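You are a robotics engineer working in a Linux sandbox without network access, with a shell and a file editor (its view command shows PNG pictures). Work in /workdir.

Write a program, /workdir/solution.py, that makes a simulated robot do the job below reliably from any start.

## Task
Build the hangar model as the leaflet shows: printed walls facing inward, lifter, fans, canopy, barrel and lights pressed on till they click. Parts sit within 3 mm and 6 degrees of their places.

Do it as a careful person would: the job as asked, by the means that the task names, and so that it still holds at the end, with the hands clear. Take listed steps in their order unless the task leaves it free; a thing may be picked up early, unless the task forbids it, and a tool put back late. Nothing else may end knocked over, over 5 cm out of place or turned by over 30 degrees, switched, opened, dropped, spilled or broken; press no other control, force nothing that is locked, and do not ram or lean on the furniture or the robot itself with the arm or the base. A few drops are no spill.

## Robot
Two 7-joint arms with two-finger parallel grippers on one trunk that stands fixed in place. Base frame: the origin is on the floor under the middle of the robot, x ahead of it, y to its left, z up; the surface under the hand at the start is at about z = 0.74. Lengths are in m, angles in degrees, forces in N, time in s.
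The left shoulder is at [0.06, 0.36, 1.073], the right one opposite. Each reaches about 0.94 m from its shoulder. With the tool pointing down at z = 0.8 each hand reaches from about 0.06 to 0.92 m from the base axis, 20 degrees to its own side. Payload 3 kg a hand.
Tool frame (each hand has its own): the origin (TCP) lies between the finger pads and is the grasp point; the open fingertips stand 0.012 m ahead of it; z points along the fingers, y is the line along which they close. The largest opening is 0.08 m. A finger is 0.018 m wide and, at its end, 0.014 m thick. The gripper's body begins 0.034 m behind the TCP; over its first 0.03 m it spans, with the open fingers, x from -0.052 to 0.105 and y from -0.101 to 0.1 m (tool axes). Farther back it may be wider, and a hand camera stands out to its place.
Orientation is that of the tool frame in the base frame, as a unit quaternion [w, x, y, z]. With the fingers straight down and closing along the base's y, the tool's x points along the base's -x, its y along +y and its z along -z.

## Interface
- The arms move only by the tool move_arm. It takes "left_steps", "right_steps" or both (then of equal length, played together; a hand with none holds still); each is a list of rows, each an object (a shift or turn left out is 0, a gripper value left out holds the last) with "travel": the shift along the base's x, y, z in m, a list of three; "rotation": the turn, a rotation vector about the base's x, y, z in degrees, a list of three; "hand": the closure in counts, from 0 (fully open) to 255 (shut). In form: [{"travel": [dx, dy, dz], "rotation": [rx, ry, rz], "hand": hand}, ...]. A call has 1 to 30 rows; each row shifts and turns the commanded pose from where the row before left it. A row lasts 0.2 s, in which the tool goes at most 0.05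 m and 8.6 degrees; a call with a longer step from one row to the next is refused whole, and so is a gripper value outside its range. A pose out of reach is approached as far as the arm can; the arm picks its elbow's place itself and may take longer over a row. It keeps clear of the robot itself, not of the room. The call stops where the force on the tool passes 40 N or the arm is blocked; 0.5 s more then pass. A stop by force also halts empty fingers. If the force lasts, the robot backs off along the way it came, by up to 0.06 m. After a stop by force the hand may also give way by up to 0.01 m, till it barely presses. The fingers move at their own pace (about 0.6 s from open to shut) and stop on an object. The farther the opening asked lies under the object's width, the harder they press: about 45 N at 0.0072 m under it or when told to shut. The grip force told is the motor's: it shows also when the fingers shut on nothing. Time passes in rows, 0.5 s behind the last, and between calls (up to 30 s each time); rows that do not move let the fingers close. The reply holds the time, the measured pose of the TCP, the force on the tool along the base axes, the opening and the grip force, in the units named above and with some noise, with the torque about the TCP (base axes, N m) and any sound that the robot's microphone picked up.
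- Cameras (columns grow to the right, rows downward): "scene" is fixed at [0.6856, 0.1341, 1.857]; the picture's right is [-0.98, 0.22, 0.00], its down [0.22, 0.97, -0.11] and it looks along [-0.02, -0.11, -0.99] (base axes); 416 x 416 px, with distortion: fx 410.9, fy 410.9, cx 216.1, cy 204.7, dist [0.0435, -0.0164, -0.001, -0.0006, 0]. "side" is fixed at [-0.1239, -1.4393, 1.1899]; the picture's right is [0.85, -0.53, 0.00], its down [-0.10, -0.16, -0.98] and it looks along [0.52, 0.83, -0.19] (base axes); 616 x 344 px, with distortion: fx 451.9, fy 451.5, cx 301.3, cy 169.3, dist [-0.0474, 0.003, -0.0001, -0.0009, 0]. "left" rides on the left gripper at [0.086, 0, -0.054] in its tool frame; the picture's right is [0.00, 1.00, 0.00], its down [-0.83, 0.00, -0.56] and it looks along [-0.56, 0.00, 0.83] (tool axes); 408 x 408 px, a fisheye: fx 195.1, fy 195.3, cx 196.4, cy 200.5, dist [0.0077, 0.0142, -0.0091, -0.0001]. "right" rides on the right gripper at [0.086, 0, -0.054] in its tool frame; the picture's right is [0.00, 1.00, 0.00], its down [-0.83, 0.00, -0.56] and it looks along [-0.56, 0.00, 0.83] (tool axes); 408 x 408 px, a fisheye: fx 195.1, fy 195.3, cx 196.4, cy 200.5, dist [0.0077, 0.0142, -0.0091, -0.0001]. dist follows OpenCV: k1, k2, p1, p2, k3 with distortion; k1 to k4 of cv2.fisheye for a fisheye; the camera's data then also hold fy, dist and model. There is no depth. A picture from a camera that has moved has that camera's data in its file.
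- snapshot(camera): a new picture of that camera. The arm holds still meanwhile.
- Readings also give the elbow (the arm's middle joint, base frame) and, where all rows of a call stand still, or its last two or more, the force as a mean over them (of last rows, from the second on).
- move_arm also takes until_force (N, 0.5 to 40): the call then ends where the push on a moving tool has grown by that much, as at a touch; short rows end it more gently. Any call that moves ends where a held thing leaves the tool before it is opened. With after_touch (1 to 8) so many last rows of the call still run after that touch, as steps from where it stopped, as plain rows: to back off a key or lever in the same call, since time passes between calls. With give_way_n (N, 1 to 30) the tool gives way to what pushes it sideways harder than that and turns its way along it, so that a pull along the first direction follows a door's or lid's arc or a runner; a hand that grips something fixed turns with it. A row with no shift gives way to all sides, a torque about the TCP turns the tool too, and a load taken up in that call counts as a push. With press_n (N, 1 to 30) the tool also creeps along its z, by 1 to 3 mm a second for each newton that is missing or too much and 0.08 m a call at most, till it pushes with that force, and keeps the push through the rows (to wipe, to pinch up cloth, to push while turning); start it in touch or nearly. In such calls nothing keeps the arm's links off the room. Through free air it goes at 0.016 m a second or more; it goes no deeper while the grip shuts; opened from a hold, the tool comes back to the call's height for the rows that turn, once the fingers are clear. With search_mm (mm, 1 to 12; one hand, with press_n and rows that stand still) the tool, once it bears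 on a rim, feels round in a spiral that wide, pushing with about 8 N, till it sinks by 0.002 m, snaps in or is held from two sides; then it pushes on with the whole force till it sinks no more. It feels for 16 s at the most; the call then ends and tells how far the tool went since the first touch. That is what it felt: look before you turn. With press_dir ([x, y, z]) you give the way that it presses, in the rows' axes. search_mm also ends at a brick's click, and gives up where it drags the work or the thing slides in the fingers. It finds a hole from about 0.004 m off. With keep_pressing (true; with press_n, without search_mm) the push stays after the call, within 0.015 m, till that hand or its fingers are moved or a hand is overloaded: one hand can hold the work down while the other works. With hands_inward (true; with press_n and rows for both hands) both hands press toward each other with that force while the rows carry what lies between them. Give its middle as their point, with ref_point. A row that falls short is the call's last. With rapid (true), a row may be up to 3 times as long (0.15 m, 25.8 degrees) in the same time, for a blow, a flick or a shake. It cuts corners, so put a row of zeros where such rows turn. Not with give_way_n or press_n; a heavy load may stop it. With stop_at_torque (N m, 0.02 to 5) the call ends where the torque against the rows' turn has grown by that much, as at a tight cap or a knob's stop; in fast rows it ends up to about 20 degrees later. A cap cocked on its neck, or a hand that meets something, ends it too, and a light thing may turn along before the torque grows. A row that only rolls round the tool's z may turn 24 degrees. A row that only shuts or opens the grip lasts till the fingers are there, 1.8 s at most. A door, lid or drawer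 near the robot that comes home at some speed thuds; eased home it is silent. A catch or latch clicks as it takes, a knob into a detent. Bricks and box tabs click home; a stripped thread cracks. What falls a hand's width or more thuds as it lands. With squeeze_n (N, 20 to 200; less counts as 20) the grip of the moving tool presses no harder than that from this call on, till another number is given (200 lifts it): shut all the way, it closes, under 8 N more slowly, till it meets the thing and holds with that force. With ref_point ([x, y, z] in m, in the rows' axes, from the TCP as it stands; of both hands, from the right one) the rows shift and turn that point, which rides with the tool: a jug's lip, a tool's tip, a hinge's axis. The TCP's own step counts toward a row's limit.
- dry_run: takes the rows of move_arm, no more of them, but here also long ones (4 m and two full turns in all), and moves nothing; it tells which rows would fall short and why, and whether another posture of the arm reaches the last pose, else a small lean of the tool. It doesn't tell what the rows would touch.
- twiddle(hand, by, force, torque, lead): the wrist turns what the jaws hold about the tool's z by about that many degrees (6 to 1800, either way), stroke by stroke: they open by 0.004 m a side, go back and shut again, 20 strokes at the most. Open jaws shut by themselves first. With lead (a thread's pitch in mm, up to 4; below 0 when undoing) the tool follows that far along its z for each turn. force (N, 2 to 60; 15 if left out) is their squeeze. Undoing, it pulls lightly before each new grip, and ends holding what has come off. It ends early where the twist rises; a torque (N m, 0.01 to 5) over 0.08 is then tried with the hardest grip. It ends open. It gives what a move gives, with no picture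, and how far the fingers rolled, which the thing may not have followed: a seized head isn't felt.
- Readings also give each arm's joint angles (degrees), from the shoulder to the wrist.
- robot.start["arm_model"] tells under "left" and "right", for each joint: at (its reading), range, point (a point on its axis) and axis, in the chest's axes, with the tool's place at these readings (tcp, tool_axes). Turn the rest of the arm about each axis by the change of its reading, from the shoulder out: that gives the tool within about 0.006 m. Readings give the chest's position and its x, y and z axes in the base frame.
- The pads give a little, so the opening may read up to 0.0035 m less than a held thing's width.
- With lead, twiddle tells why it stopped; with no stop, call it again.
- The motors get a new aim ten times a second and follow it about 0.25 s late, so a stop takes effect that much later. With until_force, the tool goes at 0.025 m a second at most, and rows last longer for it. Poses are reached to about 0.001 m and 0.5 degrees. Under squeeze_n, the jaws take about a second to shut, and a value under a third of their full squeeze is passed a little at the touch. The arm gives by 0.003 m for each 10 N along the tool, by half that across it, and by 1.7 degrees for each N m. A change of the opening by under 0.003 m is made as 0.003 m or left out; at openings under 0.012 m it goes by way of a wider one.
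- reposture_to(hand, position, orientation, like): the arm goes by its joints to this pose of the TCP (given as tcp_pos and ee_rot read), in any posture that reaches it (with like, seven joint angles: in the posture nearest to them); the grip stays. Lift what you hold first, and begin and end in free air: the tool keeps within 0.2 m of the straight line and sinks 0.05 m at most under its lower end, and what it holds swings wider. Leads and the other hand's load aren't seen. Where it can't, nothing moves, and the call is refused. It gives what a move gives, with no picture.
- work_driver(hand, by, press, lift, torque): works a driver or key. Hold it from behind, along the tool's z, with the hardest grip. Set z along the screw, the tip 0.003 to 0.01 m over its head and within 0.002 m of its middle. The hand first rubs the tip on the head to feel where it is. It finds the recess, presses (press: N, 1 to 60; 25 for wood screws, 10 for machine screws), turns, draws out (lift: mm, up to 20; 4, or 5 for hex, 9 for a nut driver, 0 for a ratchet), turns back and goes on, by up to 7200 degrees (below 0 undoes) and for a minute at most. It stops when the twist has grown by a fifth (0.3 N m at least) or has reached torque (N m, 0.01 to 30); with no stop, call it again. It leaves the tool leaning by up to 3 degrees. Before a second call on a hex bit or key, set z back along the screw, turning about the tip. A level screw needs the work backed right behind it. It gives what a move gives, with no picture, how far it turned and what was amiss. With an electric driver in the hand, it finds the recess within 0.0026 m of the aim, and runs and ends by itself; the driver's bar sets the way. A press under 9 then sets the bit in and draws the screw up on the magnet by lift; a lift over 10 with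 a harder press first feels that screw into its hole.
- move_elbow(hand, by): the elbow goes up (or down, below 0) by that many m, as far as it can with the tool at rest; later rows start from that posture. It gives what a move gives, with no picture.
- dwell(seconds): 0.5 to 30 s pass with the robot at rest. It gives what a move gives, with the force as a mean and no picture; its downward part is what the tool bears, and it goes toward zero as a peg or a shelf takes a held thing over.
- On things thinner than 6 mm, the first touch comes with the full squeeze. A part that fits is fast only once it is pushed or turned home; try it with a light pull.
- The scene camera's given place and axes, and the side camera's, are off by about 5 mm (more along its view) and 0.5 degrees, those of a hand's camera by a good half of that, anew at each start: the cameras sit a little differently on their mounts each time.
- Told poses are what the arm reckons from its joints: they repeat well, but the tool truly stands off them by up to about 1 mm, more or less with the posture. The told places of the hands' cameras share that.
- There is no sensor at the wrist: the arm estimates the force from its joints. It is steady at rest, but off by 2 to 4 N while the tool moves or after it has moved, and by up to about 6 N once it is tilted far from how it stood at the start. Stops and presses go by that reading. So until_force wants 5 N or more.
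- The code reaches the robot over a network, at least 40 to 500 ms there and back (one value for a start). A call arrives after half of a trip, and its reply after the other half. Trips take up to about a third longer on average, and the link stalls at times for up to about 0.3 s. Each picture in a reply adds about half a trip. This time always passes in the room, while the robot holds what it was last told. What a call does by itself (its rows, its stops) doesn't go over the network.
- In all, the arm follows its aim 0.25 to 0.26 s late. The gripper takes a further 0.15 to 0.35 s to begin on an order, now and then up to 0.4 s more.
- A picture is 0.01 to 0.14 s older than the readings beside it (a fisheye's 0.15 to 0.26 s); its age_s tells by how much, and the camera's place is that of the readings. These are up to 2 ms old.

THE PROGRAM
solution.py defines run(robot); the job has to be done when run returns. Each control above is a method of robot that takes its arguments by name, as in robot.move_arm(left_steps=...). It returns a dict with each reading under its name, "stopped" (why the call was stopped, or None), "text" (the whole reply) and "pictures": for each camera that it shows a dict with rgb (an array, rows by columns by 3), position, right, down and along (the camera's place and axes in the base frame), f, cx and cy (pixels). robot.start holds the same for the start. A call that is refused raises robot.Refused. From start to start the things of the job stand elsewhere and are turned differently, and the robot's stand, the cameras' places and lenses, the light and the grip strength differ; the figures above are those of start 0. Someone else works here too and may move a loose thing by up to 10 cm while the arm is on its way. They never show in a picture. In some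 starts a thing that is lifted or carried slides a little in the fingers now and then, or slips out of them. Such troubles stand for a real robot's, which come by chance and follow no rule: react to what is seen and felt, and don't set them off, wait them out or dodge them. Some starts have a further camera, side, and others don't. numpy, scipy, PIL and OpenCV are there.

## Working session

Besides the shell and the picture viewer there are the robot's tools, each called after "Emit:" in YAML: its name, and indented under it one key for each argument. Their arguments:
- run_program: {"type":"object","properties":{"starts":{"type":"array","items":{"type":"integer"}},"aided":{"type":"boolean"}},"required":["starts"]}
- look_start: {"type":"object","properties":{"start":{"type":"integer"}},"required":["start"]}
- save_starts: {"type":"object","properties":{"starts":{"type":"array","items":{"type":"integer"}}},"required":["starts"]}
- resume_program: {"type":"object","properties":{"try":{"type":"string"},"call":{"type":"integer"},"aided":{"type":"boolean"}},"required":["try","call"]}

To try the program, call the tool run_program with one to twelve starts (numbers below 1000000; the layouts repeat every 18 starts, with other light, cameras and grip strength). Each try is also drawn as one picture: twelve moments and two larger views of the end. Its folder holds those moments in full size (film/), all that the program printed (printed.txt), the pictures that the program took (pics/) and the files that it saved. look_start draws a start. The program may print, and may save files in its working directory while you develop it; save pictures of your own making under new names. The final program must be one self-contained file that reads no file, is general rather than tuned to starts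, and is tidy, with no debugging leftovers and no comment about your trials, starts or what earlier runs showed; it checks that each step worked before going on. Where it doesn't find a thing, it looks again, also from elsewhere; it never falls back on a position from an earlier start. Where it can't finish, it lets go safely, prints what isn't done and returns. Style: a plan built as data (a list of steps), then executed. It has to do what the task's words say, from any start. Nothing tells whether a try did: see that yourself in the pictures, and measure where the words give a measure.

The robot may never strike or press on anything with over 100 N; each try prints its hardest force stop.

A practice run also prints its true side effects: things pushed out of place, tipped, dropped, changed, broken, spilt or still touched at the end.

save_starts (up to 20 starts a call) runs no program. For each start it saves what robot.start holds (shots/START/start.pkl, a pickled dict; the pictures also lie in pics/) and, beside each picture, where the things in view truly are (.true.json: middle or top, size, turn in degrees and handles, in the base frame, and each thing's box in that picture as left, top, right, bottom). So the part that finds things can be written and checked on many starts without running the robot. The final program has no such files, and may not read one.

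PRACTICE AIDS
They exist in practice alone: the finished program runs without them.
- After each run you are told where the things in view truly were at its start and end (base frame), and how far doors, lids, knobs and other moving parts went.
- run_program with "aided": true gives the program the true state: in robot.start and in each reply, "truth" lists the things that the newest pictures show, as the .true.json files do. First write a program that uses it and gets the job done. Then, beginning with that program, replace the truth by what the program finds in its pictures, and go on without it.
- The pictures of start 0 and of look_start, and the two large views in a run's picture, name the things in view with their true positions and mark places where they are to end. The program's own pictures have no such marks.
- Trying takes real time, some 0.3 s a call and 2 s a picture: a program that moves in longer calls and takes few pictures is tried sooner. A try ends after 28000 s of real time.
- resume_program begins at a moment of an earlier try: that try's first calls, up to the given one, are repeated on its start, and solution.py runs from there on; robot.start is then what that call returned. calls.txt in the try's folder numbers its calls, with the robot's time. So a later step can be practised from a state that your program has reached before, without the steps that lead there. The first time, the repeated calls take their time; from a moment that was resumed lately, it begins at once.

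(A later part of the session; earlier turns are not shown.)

Emit:
run_program:
  starts: [91,100,97,101,102,104,107]
  aided: true

```text
start 91: the program ran to its end; ended at 3391 s after 1540 calls; force stops 0; side effects: none; picture: runs/033_start91/film.png
truly, at the start (base frame, m): grooved pillar middle [0.662, 0.105, 0.785], turned 86.0 degrees; grooved pillar middle [0.543, -0.079, 0.785], turned 163.0 degrees; grooved pillar middle [0.592, 0.28, 0.785], turned -16.0 degrees; grooved pillar middle [0.722, 0.264, 0.785], turned -52.0 degrees; door wall panel middle [0.646, 0.185, 0.79], turned -90.0 degrees; pipe wall panel middle [0.698, 0.185, 0.79], turned -90.0 degrees; window wall panel middle [0.75, 0.185, 0.79], turned -90.0 degrees; corner rail middle [0.735, -0.365, 0.755], turned -90.0 degrees; warning light middle [0.641, -0.288, 0.76], turned -86.0 degrees; warning light middle [0.576, -0.441, 0.76], turned -121.0 degrees; lifter hull middle [0.561, -0.297, 0.763], turned 29.0 degrees; cockpit canopy middle [0.652, -0.235, 0.757], turned 172.0 degrees; fuel barrel middle [0.703, -0.44, 0.765], turned -90.0 degrees; lift fan middle [0.604, -0.5, 0.747], turned -67.0 degrees; lift fan middle [0.706, -0.502, 0.746], turned 170.0 degrees; slotted wall holder middle [0.698, 0.185, 0.76], turned -90.0 degrees
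truly, at the end (base frame, m): grooved pillar middle [0.723, -0.09, 0.801], turned 0.0 degrees; grooved pillar middle [0.723, 0.005, 0.801], turned 180.0 degrees; grooved pillar middle [0.629, 0.005, 0.801], turned 0.0 degrees; grooved pillar middle [0.723, -0.185, 0.801], turned -89.0 degrees; door wall panel middle [0.722, -0.137, 0.8], turned -90.0 degrees; pipe wall panel middle [0.676, 0.005, 0.8], turned -1.0 degrees; window wall panel middle [0.723, -0.043, 0.8], turned -90.0 degrees; corner rail middle [0.676, -0.09, 0.841], turned -90.0 degrees; warning light middle [0.723, -0.185, 0.856], turned -62.0 degrees; warning light middle [0.628, 0.005, 0.856], turned -86.0 degrees; lifter hull middle [0.639, -0.117, 0.779], turned -90.0 degrees; cockpit canopy middle [0.639, -0.122, 0.793], turned -90.0 degrees; fuel barrel middle [0.683, -0.04, 0.781], turned 0.0 degrees; lift fan middle [0.598, -0.1, 0.777], turned 34.0 degrees; lift fan middle [0.68, -0.1, 0.777], turned 90.0 degrees
#687 trouble: the pipe wall doesn't go home
#825 trouble: the pipe wall doesn't go home
#963 trouble: the pipe wall doesn't go home
#1113 trouble: the pipe wall doesn't go home
#1243 trouble: the pipe wall doesn't go home
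The hangar is built.
calls 1540 views 387 clock 3391.2 real 3866 cpu 575

start 100: the program ran to its end; ended at 2164 s after 906 calls; force stops 0; side effects: none; picture: runs/033_start100/film.png
truly, at the start (base frame, m): grooved pillar middle [0.588, 0.287, 0.785], turned -63.0 degrees; grooved pillar middle [0.544, -0.007, 0.785], turned -31.0 degrees; grooved pillar middle [0.53, 0.191, 0.785], turned -84.0 degrees; grooved pillar middle [0.54, -0.056, 0.785], turned -85.0 degrees; door wall panel middle [0.646, 0.185, 0.79], turned -90.0 degrees; pipe wall panel middle [0.698, 0.185, 0.79], turned -90.0 degrees; window wall panel middle [0.75, 0.185, 0.79], turned -90.0 degrees; corner rail middle [0.736, -0.365, 0.755], turned -90.0 degrees; warning light middle [0.735, -0.501, 0.748], turned -7.0 degrees; warning light middle [0.611, -0.395, 0.76], turned 171.0 degrees; lifter hull middle [0.573, -0.292, 0.763], turned -100.0 degrees; cockpit canopy middle [0.625, -0.507, 0.753], turned -90.0 degrees; fuel barrel middle [0.862, -0.44, 0.751], turned -54.0 degrees; lift fan middle [0.548, -0.196, 0.756], turned 44.0 degrees; lift fan middle [0.618, -0.45, 0.756], turned -90.0 degrees; slotted wall holder middle [0.698, 0.185, 0.76], turned -90.0 degrees
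truly, at the end (base frame, m): grooved pillar middle [0.723, 0.005, 0.801], turned -90.0 degrees; grooved pillar middle [0.629, 0.005, 0.801], turned -90.0 degrees; grooved pillar middle [0.723, -0.185, 0.801], turned -180.0 degrees; grooved pillar middle [0.723, -0.09, 0.801], turned -92.0 degrees; door wall panel middle [0.723, -0.138, 0.8], turned -90.0 degrees; pipe wall panel middle [0.676, 0.005, 0.8], turned 0.0 degrees; window wall panel middle [0.724, -0.041, 0.8], turned -90.0 degrees; corner rail middle [0.676, -0.09, 0.841], turned -90.0 degrees; warning light middle [0.628, 0.005, 0.856], turned -98.0 degrees; warning light middle [0.724, -0.184, 0.856], turned 171.0 degrees; lifter hull middle [0.64, -0.117, 0.779], turned -90.0 degrees; cockpit canopy middle [0.64, -0.121, 0.793], turned -90.0 degrees; fuel barrel middle [0.683, -0.039, 0.781], turned -162.0 degrees; lift fan middle [0.599, -0.1, 0.777], turned 21.0 degrees; lift fan middle [0.681, -0.099, 0.777], turned 103.0 degrees
#101 trouble: the barrel isn't where it was
The hangar is built.
calls 906 views 245 clock 2164.3 real 2331 cpu 389

start 97: the program ran to its end; ended at 4257 s after 1733 calls; force stops 0; side effects: none; picture: runs/033_start97/film.png
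truly, at the start (base frame, m): grooved pillar middle [0.523, 0.389, 0.785], turned -32.0 degrees; grooved pillar middle [0.542, 0.075, 0.785], turned 38.0 degrees; grooved pillar middle [0.605, 0.389, 0.785], turned 34.0 degrees; grooved pillar middle [0.532, 0.23, 0.785], turned 14.0 degrees; door wall panel middle [0.646, 0.285, 0.79], turned -90.0 degrees; pipe wall panel middle [0.698, 0.285, 0.79], turned -90.0 degrees; window wall panel middle [0.75, 0.285, 0.79], turned -90.0 degrees; corner rail middle [0.736, -0.265, 0.755], turned -90.0 degrees; warning light middle [0.653, -0.162, 0.76], turned 177.0 degrees; warning light middle [0.611, -0.221, 0.76], turned 158.0 degrees; lifter hull middle [0.52, -0.205, 0.763], turned 159.0 degrees; cockpit canopy middle [0.703, -0.26, 0.757], turned -90.0 degrees; fuel barrel middle [0.571, -0.476, 0.751], turned -96.0 degrees; lift fan middle [0.61, -0.166, 0.756], turned 155.0 degrees; lift fan middle [0.825, -0.269, 0.746], turned 115.0 degrees; slotted wall holder middle [0.698, 0.285, 0.76], turned -90.0 degrees
truly, at the end (base frame, m): grooved pillar middle [0.724, -0.084, 0.801], turned -89.0 degrees; grooved pillar middle [0.723, 0.01, 0.801], turned 1.0 degrees; grooved pillar middle [0.628, 0.105, 0.801], turned 0.0 degrees; grooved pillar middle [0.723, 0.105, 0.801], turned -5.0 degrees; door wall panel middle [0.724, -0.037, 0.8], turned -90.0 degrees; pipe wall panel middle [0.676, 0.105, 0.8], turned 1.0 degrees; window wall panel middle [0.722, 0.058, 0.8], turned -89.0 degrees; corner rail middle [0.676, 0.01, 0.841], turned -90.0 degrees; warning light middle [0.628, 0.105, 0.856], turned -155.0 degrees; warning light middle [0.724, -0.085, 0.856], turned 174.0 degrees; lifter hull middle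 [0.639, -0.017, 0.779], turned -90.0 degrees; cockpit canopy middle [0.639, -0.022, 0.793], turned -90.0 degrees; fuel barrel middle [0.683, 0.06, 0.781], turned 2.0 degrees; lift fan middle [0.68, 0.0, 0.778], turned -40.0 degrees; lift fan middle [0.598, 0.0, 0.778], turned 95.0 degrees; slotted wall holder middle [0.697, 0.286, 0.76], turned -88.0 degrees
#407 trouble: the left arm: stopped in row 8 (left hand): the held thing left the tool; the commanded pose is now the measured one
#431 trouble: the left arm: stopped in row 14 (left hand): the force on the tool changed by as much as was asked; the commanded pose now lies on the row's line, as far along as the tool got
#449 trouble: the left arm: stopped in row 12 (left hand): the force on the tool changed by as much as was asked; the commanded pose now lies on the row's line, as far along as the tool got
#467 trouble: the left arm: stopped in row 13 (left hand): the force on the tool changed by as much as was asked; the commanded pose now lies on the row's line, as far along as the tool got
#485 trouble: the left arm: stopped in row 15 (left hand): the force on the tool changed by as much as was asked; the commanded pose now lies on the row's line, as far along as the tool got
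#503 trouble: the left arm: stopped in row 13 (left hand): the force on the tool changed by as much as was asked; the commanded pose now lies on the row's line, as far along as the tool got
#521 trouble: the left arm: stopped in row 13 (left hand): the force on the tool changed by as much as was asked; the commanded pose now lies on the row's line, as far along as the tool got
#539 trouble: the left arm: stopped in row 14 (left hand): the force on the tool changed by as much as was asked; the commanded pose now lies on the row's line, as far along as the tool got
#557 trouble: the left arm: stopped in row 13 (left hand): the force on the tool changed by as much as was asked; the commanded pose now lies on the row's line, as far along as the tool got
#575 trouble: the left arm: stopped in row 13 (left hand): the force on the tool changed by as much as was asked; the commanded pose now lies on the row's line, as far along as the tool got
#654 trouble: the left arm: stopped in row 24 (left hand): the held thing left the tool; the commanded pose is now the measured one
#684 trouble: the left arm: stopped in row 6 (left hand): the held thing left the tool; the commanded pose is now the measured one
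#741 trouble: the left arm: stopped in row 7 (left hand): the held thing left the tool; the commanded pose is now the measured one
#876 trouble: the door wall doesn't go home
#1074 trouble: the door wall doesn't go home
#1333 trouble: the window wall doesn't go home
#1471 trouble: the window wall doesn't go home
The hangar is built.
calls 1733 views 443 clock 4256.6 real 5082 cpu 1140

start 101: the program ran to its end; ended at 4720 s after 1854 calls; force stops 1, the hardest at 43 N; side effects: none; picture: runs/033_start101/film.png
truly, at the start (base frame, m): grooved pillar middle [0.862, 0.193, 0.751], turned 169.0 degrees; grooved pillar middle [0.527, 0.115, 0.785], turned -6.0 degrees; grooved pillar middle [0.621, 0.343, 0.785], turned 178.0 degrees; grooved pillar middle [0.528, 0.013, 0.785], turned -99.0 degrees; door wall panel middle [0.646, 0.235, 0.79], turned -90.0 degrees; pipe wall panel middle [0.698, 0.235, 0.79], turned -90.0 degrees; window wall panel middle [0.75, 0.235, 0.79], turned -90.0 degrees; corner rail middle [0.761, -0.493, 0.75], turned -45.0 degrees; warning light middle [0.561, -0.206, 0.76], turned -70.0 degrees; warning light middle [0.631, -0.296, 0.76], turned -95.0 degrees; lifter hull middle [0.506, -0.104, 0.762], turned 14.0 degrees; cockpit canopy middle [0.614, -0.252, 0.757], turned 72.0 degrees; fuel barrel middle [0.636, -0.204, 0.761], turned 63.0 degrees; lift fan middle [0.782, -0.34, 0.756], turned -77.0 degrees; lift fan middle [0.583, -0.435, 0.756], turned 60.0 degrees; hangar base middle [0.663, -0.04, 0.802], turned -90.0 degrees
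truly, at the end (base frame, m): grooved pillar middle [0.723, -0.134, 0.801], turned -90.0 degrees; grooved pillar middle [0.723, -0.04, 0.801], turned -90.0 degrees; grooved pillar middle [0.628, 0.055, 0.801], turned -180.0 degrees; grooved pillar middle [0.723, 0.056, 0.801], turned -90.0 degrees; door wall panel middle [0.723, -0.087, 0.8], turned -90.0 degrees; pipe wall panel middle [0.528, 0.138, 0.752], turned 50.0 degrees; window wall panel middle [0.729, 0.241, 0.79], turned -109.0 degrees; corner rail middle [0.761, -0.494, 0.75], turned -45.0 degrees; warning light middle [0.561, -0.206, 0.76], turned -70.0 degrees; warning light middle [0.631, -0.296, 0.76], turned -95.0 degrees; lifter hull middle [0.639, -0.067, 0.779], turned -90.0 degrees; cockpit canopy middle [0.639, -0.072, 0.793], turned -90.0 degrees; fuel barrel middle [0.683, 0.01, 0.782], turned 33.0 degrees; lift fan middle [0.598, -0.05, 0.778], turned -61.0 degrees; lift fan middle [0.68, -0.05, 0.778], turned -96.0 degrees; hangar base middle [0.663, -0.04, 0.802], turned -90.0 degrees
#169 trouble: the right arm: stopped in row 9 (right hand): the held thing left the tool; the commanded pose is now the measured one
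#557 trouble: the pipe wall isn't where it was
#796 trouble: the pipe wall doesn't go home
#925 trouble: the pipe wall doesn't go home
#965 trouble: the left arm: stopped in row 4 (left hand): the held thing left the tool; the commanded pose is now the measured one
#1234 trouble: the pipe wall doesn't go home
#1280 trouble: the right arm: stopped in row 20 (right hand): the held thing left the tool; the commanded pose is now the measured one
#1317 trouble: the left arm: stopped in row 5 (left hand): the held thing left the tool; the commanded pose is now the measured one
#1442 trouble: the right arm: stopped in row 18 (right hand): the held thing left the tool; the commanded pose is now the measured one
#1597 trouble: the pipe wall doesn't go home
#1725 trouble: the pipe wall doesn't go home
#1849 trouble: the pipe wall doesn't go home
#1850 trouble: the left arm: stopped in row 14 (left hand): the held thing left the tool; the commanded pose is now the measured one
Not done: the pipe wall isn't fitted; the window wall isn't fitted; the rail isn't fitted; the light isn't fitted; the light isn't fitted; the pipe wall doesn't go home; the left arm: stopped in row 14 (left hand): the held thing left the tool; the commanded pose is now the measured one
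calls 1854 views 476 clock 4719.5 real 5607 cpu 1272

start 102: the program ran to its end; ended at 4618 s after 2012 calls; force stops 0; side effects: none; picture: runs/033_start102/film.png
truly, at the start (base frame, m): grooved pillar middle [0.528, 0.022, 0.785], turned -38.0 degrees; grooved pillar middle [0.682, 0.299, 0.785], turned 76.0 degrees; grooved pillar middle [0.54, -0.112, 0.785], turned 171.0 degrees; grooved pillar middle [0.562, 0.362, 0.751], turned 19.0 degrees; door wall panel middle [0.646, 0.185, 0.79], turned -90.0 degrees; pipe wall panel middle [0.698, 0.185, 0.79], turned -90.0 degrees; window wall panel middle [0.75, 0.185, 0.79], turned -90.0 degrees; corner rail middle [0.735, -0.365, 0.755], turned -90.0 degrees; warning light middle [0.502, -0.086, 0.75], turned 41.0 degrees; warning light middle [0.662, -0.541, 0.748], turned -73.0 degrees; lifter hull middle [0.578, -0.302, 0.763], turned -90.0 degrees; cockpit canopy middle [0.549, -0.223, 0.757], turned -36.0 degrees; fuel barrel middle [0.748, -0.528, 0.751], turned -94.0 degrees; lift fan middle [0.589, -0.366, 0.756], turned 77.0 degrees; lift fan middle [0.591, -0.486, 0.756], turned 131.0 degrees; slotted wall holder middle [0.698, 0.185, 0.76], turned -90.0 degrees
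truly, at the end (base frame, m): grooved pillar middle [0.628, 0.005, 0.801], turned 0.0 degrees; grooved pillar middle [0.723, 0.005, 0.801], turned 90.0 degrees; grooved pillar middle [0.723, -0.09, 0.801], turned -180.0 degrees; grooved pillar middle [0.723, -0.185, 0.801], turned -180.0 degrees; door wall panel middle [0.648, 0.186, 0.796], turned 180.0 degrees; pipe wall panel middle [0.7, 0.185, 0.79], turned -91.0 degrees; window wall panel middle [0.752, 0.184, 0.79], turned -91.0 degrees; corner rail middle [0.736, -0.365, 0.755], turned -90.0 degrees; warning light middle [0.502, -0.086, 0.75], turned 41.0 degrees; warning light middle [0.662, -0.541, 0.748], turned -73.0 degrees; lifter hull middle [0.639, -0.118, 0.779], turned -90.0 degrees; cockpit canopy middle [0.639, -0.122, 0.793], turned -90.0 degrees; fuel barrel middle [0.683, -0.04, 0.781], turned -19.0 degrees; lift fan middle [0.598, -0.1, 0.777], turned 95.0 degrees; lift fan middle [0.68, -0.1, 0.778], turned -39.0 degrees
#618 trouble: the door wall doesn't go home
#748 trouble: the door wall doesn't go home
#877 trouble: the door wall doesn't go home
#1015 trouble: the door wall doesn't go home
#1158 trouble: the door wall doesn't go home
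#1375 trouble: the door wall has shifted in the fingers
#1402 trouble: the door wall isn't where it was
#1529 trouble: the door wall doesn't go home
#1642 trouble: the left arm: stopped in row 8 (left hand): the held thing left the tool; the commanded pose is now the measured one
#1663 trouble: the door wall isn't where it was
Not done: the door wall isn't fitted; the pipe wall isn't fitted; the window wall isn't fitted; the rail isn't fitted; the light isn't fitted; the light isn't fitted; no door wall is to be seen
calls 2012 views 558 clock 4618.4 real 5002 cpu 916

start 104: the program ran to its end; ended at 2938 s after 945 calls; force stops 1, the hardest at 42 N; side effects: none; picture: runs/033_start104/film.png
truly, at the start (base frame, m): grooved pillar middle [0.715, 0.283, 0.785], turned -36.0 degrees; grooved pillar middle [0.613, 0.309, 0.785], turned 141.0 degrees; grooved pillar middle [0.454, 0.245, 0.751], turned 32.0 degrees; grooved pillar middle [0.534, 0.228, 0.785], turned -44.0 degrees; door wall panel middle [0.646, 0.185, 0.79], turned -90.0 degrees; pipe wall panel middle [0.698, 0.185, 0.79], turned -90.0 degrees; window wall panel middle [0.75, 0.185, 0.79], turned -90.0 degrees; corner rail middle [0.736, -0.365, 0.755], turned -90.0 degrees; warning light middle [0.601, -0.234, 0.76], turned 32.0 degrees; warning light middle [0.493, -0.161, 0.748], turned 93.0 degrees; lifter hull middle [0.505, -0.03, 0.762], turned 31.0 degrees; cockpit canopy middle [0.572, -0.428, 0.757], turned -135.0 degrees; fuel barrel middle [0.521, -0.213, 0.761], turned -22.0 degrees; lift fan middle [0.834, -0.344, 0.75], turned 112.0 degrees; lift fan middle [0.647, -0.351, 0.756], turned 65.0 degrees; hangar base middle [0.663, -0.09, 0.802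], turned -90.0 degrees
truly, at the end (base frame, m): grooved pillar middle [0.723, 0.005, 0.801], turned 0.0 degrees; grooved pillar middle [0.628, 0.005, 0.801], turned -180.0 degrees; grooved pillar middle [0.723, -0.185, 0.801], turned 90.0 degrees; grooved pillar middle [0.723, -0.09, 0.801], turned 0.0 degrees; door wall panel middle [0.723, -0.137, 0.8], turned -90.0 degrees; pipe wall panel middle [0.783, 0.08, 0.752], turned -42.0 degrees; window wall panel middle [0.75, 0.186, 0.79], turned -89.0 degrees; corner rail middle [0.736, -0.365, 0.755], turned -90.0 degrees; warning light middle [0.601, -0.234, 0.76], turned 32.0 degrees; warning light middle [0.493, -0.161, 0.748], turned 93.0 degrees; lifter hull middle [0.639, -0.117, 0.779], turned -90.0 degrees; cockpit canopy middle [0.639, -0.122, 0.793], turned -90.0 degrees; fuel barrel middle [0.683, -0.04, 0.781], turned 14.0 degrees; lift fan middle [0.598, -0.1, 0.778], turned 49.0 degrees; lift fan middle [0.68, -0.1, 0.778], turned -113.0 degrees
#491 trouble: the right arm: stopped in row 8 (right hand): the held thing left the tool; the commanded pose is now the measured one
#709 trouble: there is no way to take the pipe wall
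#722 trouble: there is no way to take the pipe wall
#735 trouble: there is no way to take the pipe wall
#748 trouble: there is no way to take the pipe wall
#761 trouble: there is no way to take the pipe wall
#774 trouble: there is no way to take the pipe wall
#787 trouble: there is no way to take the pipe wall
#800 trouble: there is no way to take the pipe wall
#813 trouble: there is no way to take the pipe wall
#826 trouble: there is no way to take the pipe wall
#839 trouble: there is no way to take the pipe wall
#852 trouble: there is no way to take the pipe wall
#865 trouble: there is no way to take the pipe wall
#878 trouble: there is no way to take the pipe wall
#891 trouble: there is no way to take the pipe wall
#904 trouble: there is no way to take the pipe wall
#917 trouble: there is no way to take the pipe wall
#930 trouble: there is no way to take the pipe wall
#943 trouble: there is no way to take the pipe wall
Not done: the pipe wall isn't fitted; the window wall isn't fitted; the rail isn't fitted; the light isn't fitted; the light isn't fitted; there is no way to take the pipe wall
calls 945 views 258 clock 2937.6 real 3299 cpu 939

start 107: the program ran to its end; ended at 3516 s after 1423 calls; force stops 0; side effects: none; picture: runs/033_start107/film.png
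truly, at the start (base frame, m): grooved pillar middle [0.59, 0.407, 0.785], turned -115.0 degrees; grooved pillar middle [0.641, 0.388, 0.785], turned -101.0 degrees; grooved pillar middle [0.619, 0.164, 0.785], turned -150.0 degrees; grooved pillar middle [0.803, 0.288, 0.785], turned -20.0 degrees; door wall panel middle [0.646, 0.285, 0.79], turned -90.0 degrees; pipe wall panel middle [0.698, 0.285, 0.79], turned -90.0 degrees; window wall panel middle [0.75, 0.285, 0.79], turned -90.0 degrees; corner rail middle [0.736, -0.265, 0.755], turned -90.0 degrees; warning light middle [0.638, -0.358, 0.76], turned 147.0 degrees; warning light middle [0.587, -0.356, 0.76], turned -146.0 degrees; lifter hull middle [0.578, -0.202, 0.763], turned -90.0 degrees; cockpit canopy middle [0.702, -0.417, 0.75], turned -22.0 degrees; fuel barrel middle [0.564, -0.422, 0.751], turned -115.0 degrees; lift fan middle [0.575, -0.142, 0.756], turned 82.0 degrees; lift fan middle [0.53, -0.043, 0.756], turned 153.0 degrees; hangar base middle [0.663, 0.01, 0.802], turned -90.0 degrees
truly, at the end (base frame, m): grooved pillar middle [0.723, 0.105, 0.801], turned -90.0 degrees; grooved pillar middle [0.628, 0.105, 0.801], turned -90.0 degrees; grooved pillar middle [0.723, -0.085, 0.801], turned -90.0 degrees; grooved pillar middle [0.723, 0.01, 0.801], turned -1.0 degrees; door wall panel middle [0.694, 0.041, 0.793], turned -103.0 degrees; pipe wall panel middle [0.698, 0.285, 0.79], turned -90.0 degrees; window wall panel middle [0.75, 0.285, 0.79], turned -90.0 degrees; corner rail middle [0.736, -0.265, 0.755], turned -90.0 degrees; warning light middle [0.638, -0.358, 0.76], turned 147.0 degrees; warning light middle [0.587, -0.356, 0.76], turned -146.0 degrees; lifter hull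 middle [0.639, -0.017, 0.779], turned -90.0 degrees; cockpit canopy middle [0.639, -0.021, 0.793], turned -90.0 degrees; fuel barrel middle [0.683, 0.06, 0.781], turned -156.0 degrees; lift fan middle [0.598, 0.0, 0.778], turned 71.0 degrees; lift fan middle [0.68, 0.001, 0.778], turned -62.0 degrees; slotted wall holder middle [0.698, 0.285, 0.76], turned -90.0 degrees
#452 trouble: the door wall isn't where it was
Not done: the door wall isn't fitted; the pipe wall isn't fitted; the window wall isn't fitted; the rail isn't fitted; the light isn't fitted; the light isn't fitted; no door wall is to be seen
calls 1423 views 533 clock 3515.9 real 3381 cpu 750
```

```bash
cd /workdir && ls && wc -l src/*.py && ls runs | tail -20 && cat build.sh lg.sh sm.sh
```

```text
bo.py
build.sh
cam.py
cmp28.py
d13.sh
data.py
dev.py
e1.py
ed.py
lg.sh
mont.py
pfit.py
pics
rect.py
runs
rv.py
shots
sm.sh
solution.py
src
src_025
src_slot
start0
t1.py
t10.py
t11.py
t12.py
t13.py
t14.py
t15.py
t16.py
t17.py
t18.py
t19.py
t2.py
t20.py
t21.py
t22.py
t23.py
t24.py
t25.py
t26.py
t27.py
t28.py
t29.py
t3.py
t30.py
t31.py
t32.py
t33.py
t34.py
t35.py
t36.py
t37.py
t38.py
t39.py
t4.py
t40.py
t41.py
t42.py
t43.py
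t44.py
t45.py
t46.py
t47.py
t48.py
t49.py
t5.py
t50.py
t51.py
t52.py
t53.py
t54.py
t55.py
t56.py
t57.py
t58.py
t59.py
t6.py
t60.py
t61.py
t62.py
t63.py
t64.py
t65.py
t66.py
t67.py
t68.py
t69.py
t7.py
t70.py
t8.py
t9.py
tt.py
undef.py
v
x_press.py
xlib.py
   238 src/p1_geom.py
   186 src/p2_models.py
   227 src/p3_vision.py
   368 src/p4_find.py
   231 src/p5_arm.py
   320 src/p6_plan.py
   245 src/p7_bench.py
   569 src/p8_build.py
   133 src/z_debug.py
  2517 total
031_start73
031_start75
031_start79
031_start83
031_start85
031_start88
032_start100
032_start90
032_start91
032_start92
032_start93
032_start95
032_start97
033_start100
033_start101
033_start102
033_start104
033_start107
033_start91
033_start97
#!/bin/sh
# build.sh [final] | build.sh 'RESUME="runs/009_start1/state3.pkl"'
cd /workdir
cat src/p*.py > solution.py
if [ "$1" != final ]; then cat src/z_debug.py >> solution.py; echo "$1" >> solution.py; python3 undef.py; else python3 undef.py all; fi
#!/bin/sh
# lg.sh run from to : compact log
d=$(ls -d /workdir/runs/$1* | head -1)
awk -v a=${2:-0} -v b=${3:-99999} '{n=substr($1,2)+0; if(substr($1,1,1)=="#") c=n; if(c>=a&&c<=b) print}' $d/log.txt | grep -v -e ' look v' -e 'fit fitted' -e 'fit sighting' -e ' shows ' | sed -E 's/stopped in row ([0-9]+) \((left|right) hand\): /STOP\1 /; s/the force on the tool changed.*/force/; s/ +/ /g; s/press_dir=\[0, 0, -1\]//; s/until_force/uf/; s/ move / /; s/it sank and bears.*/sank/' | cut -c1-${4:-170}
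#!/bin/sh
# sm.sh run from to : plans, troubles, slide results
./lg.sh $1 ${2:-0} ${3:-99999} 400 | awk '/slide_in/{s=1} s&&/= (True|False)/{printf "%s ", ($3=="True"?"IN":"miss"); s=0} / = T[0-9]|= NONE|TROUBLE| plan | drag|STEP|DROPPED|thud/{print substr($0,1,125)}' | sed -E 's/ op[0-9]+//g'
```

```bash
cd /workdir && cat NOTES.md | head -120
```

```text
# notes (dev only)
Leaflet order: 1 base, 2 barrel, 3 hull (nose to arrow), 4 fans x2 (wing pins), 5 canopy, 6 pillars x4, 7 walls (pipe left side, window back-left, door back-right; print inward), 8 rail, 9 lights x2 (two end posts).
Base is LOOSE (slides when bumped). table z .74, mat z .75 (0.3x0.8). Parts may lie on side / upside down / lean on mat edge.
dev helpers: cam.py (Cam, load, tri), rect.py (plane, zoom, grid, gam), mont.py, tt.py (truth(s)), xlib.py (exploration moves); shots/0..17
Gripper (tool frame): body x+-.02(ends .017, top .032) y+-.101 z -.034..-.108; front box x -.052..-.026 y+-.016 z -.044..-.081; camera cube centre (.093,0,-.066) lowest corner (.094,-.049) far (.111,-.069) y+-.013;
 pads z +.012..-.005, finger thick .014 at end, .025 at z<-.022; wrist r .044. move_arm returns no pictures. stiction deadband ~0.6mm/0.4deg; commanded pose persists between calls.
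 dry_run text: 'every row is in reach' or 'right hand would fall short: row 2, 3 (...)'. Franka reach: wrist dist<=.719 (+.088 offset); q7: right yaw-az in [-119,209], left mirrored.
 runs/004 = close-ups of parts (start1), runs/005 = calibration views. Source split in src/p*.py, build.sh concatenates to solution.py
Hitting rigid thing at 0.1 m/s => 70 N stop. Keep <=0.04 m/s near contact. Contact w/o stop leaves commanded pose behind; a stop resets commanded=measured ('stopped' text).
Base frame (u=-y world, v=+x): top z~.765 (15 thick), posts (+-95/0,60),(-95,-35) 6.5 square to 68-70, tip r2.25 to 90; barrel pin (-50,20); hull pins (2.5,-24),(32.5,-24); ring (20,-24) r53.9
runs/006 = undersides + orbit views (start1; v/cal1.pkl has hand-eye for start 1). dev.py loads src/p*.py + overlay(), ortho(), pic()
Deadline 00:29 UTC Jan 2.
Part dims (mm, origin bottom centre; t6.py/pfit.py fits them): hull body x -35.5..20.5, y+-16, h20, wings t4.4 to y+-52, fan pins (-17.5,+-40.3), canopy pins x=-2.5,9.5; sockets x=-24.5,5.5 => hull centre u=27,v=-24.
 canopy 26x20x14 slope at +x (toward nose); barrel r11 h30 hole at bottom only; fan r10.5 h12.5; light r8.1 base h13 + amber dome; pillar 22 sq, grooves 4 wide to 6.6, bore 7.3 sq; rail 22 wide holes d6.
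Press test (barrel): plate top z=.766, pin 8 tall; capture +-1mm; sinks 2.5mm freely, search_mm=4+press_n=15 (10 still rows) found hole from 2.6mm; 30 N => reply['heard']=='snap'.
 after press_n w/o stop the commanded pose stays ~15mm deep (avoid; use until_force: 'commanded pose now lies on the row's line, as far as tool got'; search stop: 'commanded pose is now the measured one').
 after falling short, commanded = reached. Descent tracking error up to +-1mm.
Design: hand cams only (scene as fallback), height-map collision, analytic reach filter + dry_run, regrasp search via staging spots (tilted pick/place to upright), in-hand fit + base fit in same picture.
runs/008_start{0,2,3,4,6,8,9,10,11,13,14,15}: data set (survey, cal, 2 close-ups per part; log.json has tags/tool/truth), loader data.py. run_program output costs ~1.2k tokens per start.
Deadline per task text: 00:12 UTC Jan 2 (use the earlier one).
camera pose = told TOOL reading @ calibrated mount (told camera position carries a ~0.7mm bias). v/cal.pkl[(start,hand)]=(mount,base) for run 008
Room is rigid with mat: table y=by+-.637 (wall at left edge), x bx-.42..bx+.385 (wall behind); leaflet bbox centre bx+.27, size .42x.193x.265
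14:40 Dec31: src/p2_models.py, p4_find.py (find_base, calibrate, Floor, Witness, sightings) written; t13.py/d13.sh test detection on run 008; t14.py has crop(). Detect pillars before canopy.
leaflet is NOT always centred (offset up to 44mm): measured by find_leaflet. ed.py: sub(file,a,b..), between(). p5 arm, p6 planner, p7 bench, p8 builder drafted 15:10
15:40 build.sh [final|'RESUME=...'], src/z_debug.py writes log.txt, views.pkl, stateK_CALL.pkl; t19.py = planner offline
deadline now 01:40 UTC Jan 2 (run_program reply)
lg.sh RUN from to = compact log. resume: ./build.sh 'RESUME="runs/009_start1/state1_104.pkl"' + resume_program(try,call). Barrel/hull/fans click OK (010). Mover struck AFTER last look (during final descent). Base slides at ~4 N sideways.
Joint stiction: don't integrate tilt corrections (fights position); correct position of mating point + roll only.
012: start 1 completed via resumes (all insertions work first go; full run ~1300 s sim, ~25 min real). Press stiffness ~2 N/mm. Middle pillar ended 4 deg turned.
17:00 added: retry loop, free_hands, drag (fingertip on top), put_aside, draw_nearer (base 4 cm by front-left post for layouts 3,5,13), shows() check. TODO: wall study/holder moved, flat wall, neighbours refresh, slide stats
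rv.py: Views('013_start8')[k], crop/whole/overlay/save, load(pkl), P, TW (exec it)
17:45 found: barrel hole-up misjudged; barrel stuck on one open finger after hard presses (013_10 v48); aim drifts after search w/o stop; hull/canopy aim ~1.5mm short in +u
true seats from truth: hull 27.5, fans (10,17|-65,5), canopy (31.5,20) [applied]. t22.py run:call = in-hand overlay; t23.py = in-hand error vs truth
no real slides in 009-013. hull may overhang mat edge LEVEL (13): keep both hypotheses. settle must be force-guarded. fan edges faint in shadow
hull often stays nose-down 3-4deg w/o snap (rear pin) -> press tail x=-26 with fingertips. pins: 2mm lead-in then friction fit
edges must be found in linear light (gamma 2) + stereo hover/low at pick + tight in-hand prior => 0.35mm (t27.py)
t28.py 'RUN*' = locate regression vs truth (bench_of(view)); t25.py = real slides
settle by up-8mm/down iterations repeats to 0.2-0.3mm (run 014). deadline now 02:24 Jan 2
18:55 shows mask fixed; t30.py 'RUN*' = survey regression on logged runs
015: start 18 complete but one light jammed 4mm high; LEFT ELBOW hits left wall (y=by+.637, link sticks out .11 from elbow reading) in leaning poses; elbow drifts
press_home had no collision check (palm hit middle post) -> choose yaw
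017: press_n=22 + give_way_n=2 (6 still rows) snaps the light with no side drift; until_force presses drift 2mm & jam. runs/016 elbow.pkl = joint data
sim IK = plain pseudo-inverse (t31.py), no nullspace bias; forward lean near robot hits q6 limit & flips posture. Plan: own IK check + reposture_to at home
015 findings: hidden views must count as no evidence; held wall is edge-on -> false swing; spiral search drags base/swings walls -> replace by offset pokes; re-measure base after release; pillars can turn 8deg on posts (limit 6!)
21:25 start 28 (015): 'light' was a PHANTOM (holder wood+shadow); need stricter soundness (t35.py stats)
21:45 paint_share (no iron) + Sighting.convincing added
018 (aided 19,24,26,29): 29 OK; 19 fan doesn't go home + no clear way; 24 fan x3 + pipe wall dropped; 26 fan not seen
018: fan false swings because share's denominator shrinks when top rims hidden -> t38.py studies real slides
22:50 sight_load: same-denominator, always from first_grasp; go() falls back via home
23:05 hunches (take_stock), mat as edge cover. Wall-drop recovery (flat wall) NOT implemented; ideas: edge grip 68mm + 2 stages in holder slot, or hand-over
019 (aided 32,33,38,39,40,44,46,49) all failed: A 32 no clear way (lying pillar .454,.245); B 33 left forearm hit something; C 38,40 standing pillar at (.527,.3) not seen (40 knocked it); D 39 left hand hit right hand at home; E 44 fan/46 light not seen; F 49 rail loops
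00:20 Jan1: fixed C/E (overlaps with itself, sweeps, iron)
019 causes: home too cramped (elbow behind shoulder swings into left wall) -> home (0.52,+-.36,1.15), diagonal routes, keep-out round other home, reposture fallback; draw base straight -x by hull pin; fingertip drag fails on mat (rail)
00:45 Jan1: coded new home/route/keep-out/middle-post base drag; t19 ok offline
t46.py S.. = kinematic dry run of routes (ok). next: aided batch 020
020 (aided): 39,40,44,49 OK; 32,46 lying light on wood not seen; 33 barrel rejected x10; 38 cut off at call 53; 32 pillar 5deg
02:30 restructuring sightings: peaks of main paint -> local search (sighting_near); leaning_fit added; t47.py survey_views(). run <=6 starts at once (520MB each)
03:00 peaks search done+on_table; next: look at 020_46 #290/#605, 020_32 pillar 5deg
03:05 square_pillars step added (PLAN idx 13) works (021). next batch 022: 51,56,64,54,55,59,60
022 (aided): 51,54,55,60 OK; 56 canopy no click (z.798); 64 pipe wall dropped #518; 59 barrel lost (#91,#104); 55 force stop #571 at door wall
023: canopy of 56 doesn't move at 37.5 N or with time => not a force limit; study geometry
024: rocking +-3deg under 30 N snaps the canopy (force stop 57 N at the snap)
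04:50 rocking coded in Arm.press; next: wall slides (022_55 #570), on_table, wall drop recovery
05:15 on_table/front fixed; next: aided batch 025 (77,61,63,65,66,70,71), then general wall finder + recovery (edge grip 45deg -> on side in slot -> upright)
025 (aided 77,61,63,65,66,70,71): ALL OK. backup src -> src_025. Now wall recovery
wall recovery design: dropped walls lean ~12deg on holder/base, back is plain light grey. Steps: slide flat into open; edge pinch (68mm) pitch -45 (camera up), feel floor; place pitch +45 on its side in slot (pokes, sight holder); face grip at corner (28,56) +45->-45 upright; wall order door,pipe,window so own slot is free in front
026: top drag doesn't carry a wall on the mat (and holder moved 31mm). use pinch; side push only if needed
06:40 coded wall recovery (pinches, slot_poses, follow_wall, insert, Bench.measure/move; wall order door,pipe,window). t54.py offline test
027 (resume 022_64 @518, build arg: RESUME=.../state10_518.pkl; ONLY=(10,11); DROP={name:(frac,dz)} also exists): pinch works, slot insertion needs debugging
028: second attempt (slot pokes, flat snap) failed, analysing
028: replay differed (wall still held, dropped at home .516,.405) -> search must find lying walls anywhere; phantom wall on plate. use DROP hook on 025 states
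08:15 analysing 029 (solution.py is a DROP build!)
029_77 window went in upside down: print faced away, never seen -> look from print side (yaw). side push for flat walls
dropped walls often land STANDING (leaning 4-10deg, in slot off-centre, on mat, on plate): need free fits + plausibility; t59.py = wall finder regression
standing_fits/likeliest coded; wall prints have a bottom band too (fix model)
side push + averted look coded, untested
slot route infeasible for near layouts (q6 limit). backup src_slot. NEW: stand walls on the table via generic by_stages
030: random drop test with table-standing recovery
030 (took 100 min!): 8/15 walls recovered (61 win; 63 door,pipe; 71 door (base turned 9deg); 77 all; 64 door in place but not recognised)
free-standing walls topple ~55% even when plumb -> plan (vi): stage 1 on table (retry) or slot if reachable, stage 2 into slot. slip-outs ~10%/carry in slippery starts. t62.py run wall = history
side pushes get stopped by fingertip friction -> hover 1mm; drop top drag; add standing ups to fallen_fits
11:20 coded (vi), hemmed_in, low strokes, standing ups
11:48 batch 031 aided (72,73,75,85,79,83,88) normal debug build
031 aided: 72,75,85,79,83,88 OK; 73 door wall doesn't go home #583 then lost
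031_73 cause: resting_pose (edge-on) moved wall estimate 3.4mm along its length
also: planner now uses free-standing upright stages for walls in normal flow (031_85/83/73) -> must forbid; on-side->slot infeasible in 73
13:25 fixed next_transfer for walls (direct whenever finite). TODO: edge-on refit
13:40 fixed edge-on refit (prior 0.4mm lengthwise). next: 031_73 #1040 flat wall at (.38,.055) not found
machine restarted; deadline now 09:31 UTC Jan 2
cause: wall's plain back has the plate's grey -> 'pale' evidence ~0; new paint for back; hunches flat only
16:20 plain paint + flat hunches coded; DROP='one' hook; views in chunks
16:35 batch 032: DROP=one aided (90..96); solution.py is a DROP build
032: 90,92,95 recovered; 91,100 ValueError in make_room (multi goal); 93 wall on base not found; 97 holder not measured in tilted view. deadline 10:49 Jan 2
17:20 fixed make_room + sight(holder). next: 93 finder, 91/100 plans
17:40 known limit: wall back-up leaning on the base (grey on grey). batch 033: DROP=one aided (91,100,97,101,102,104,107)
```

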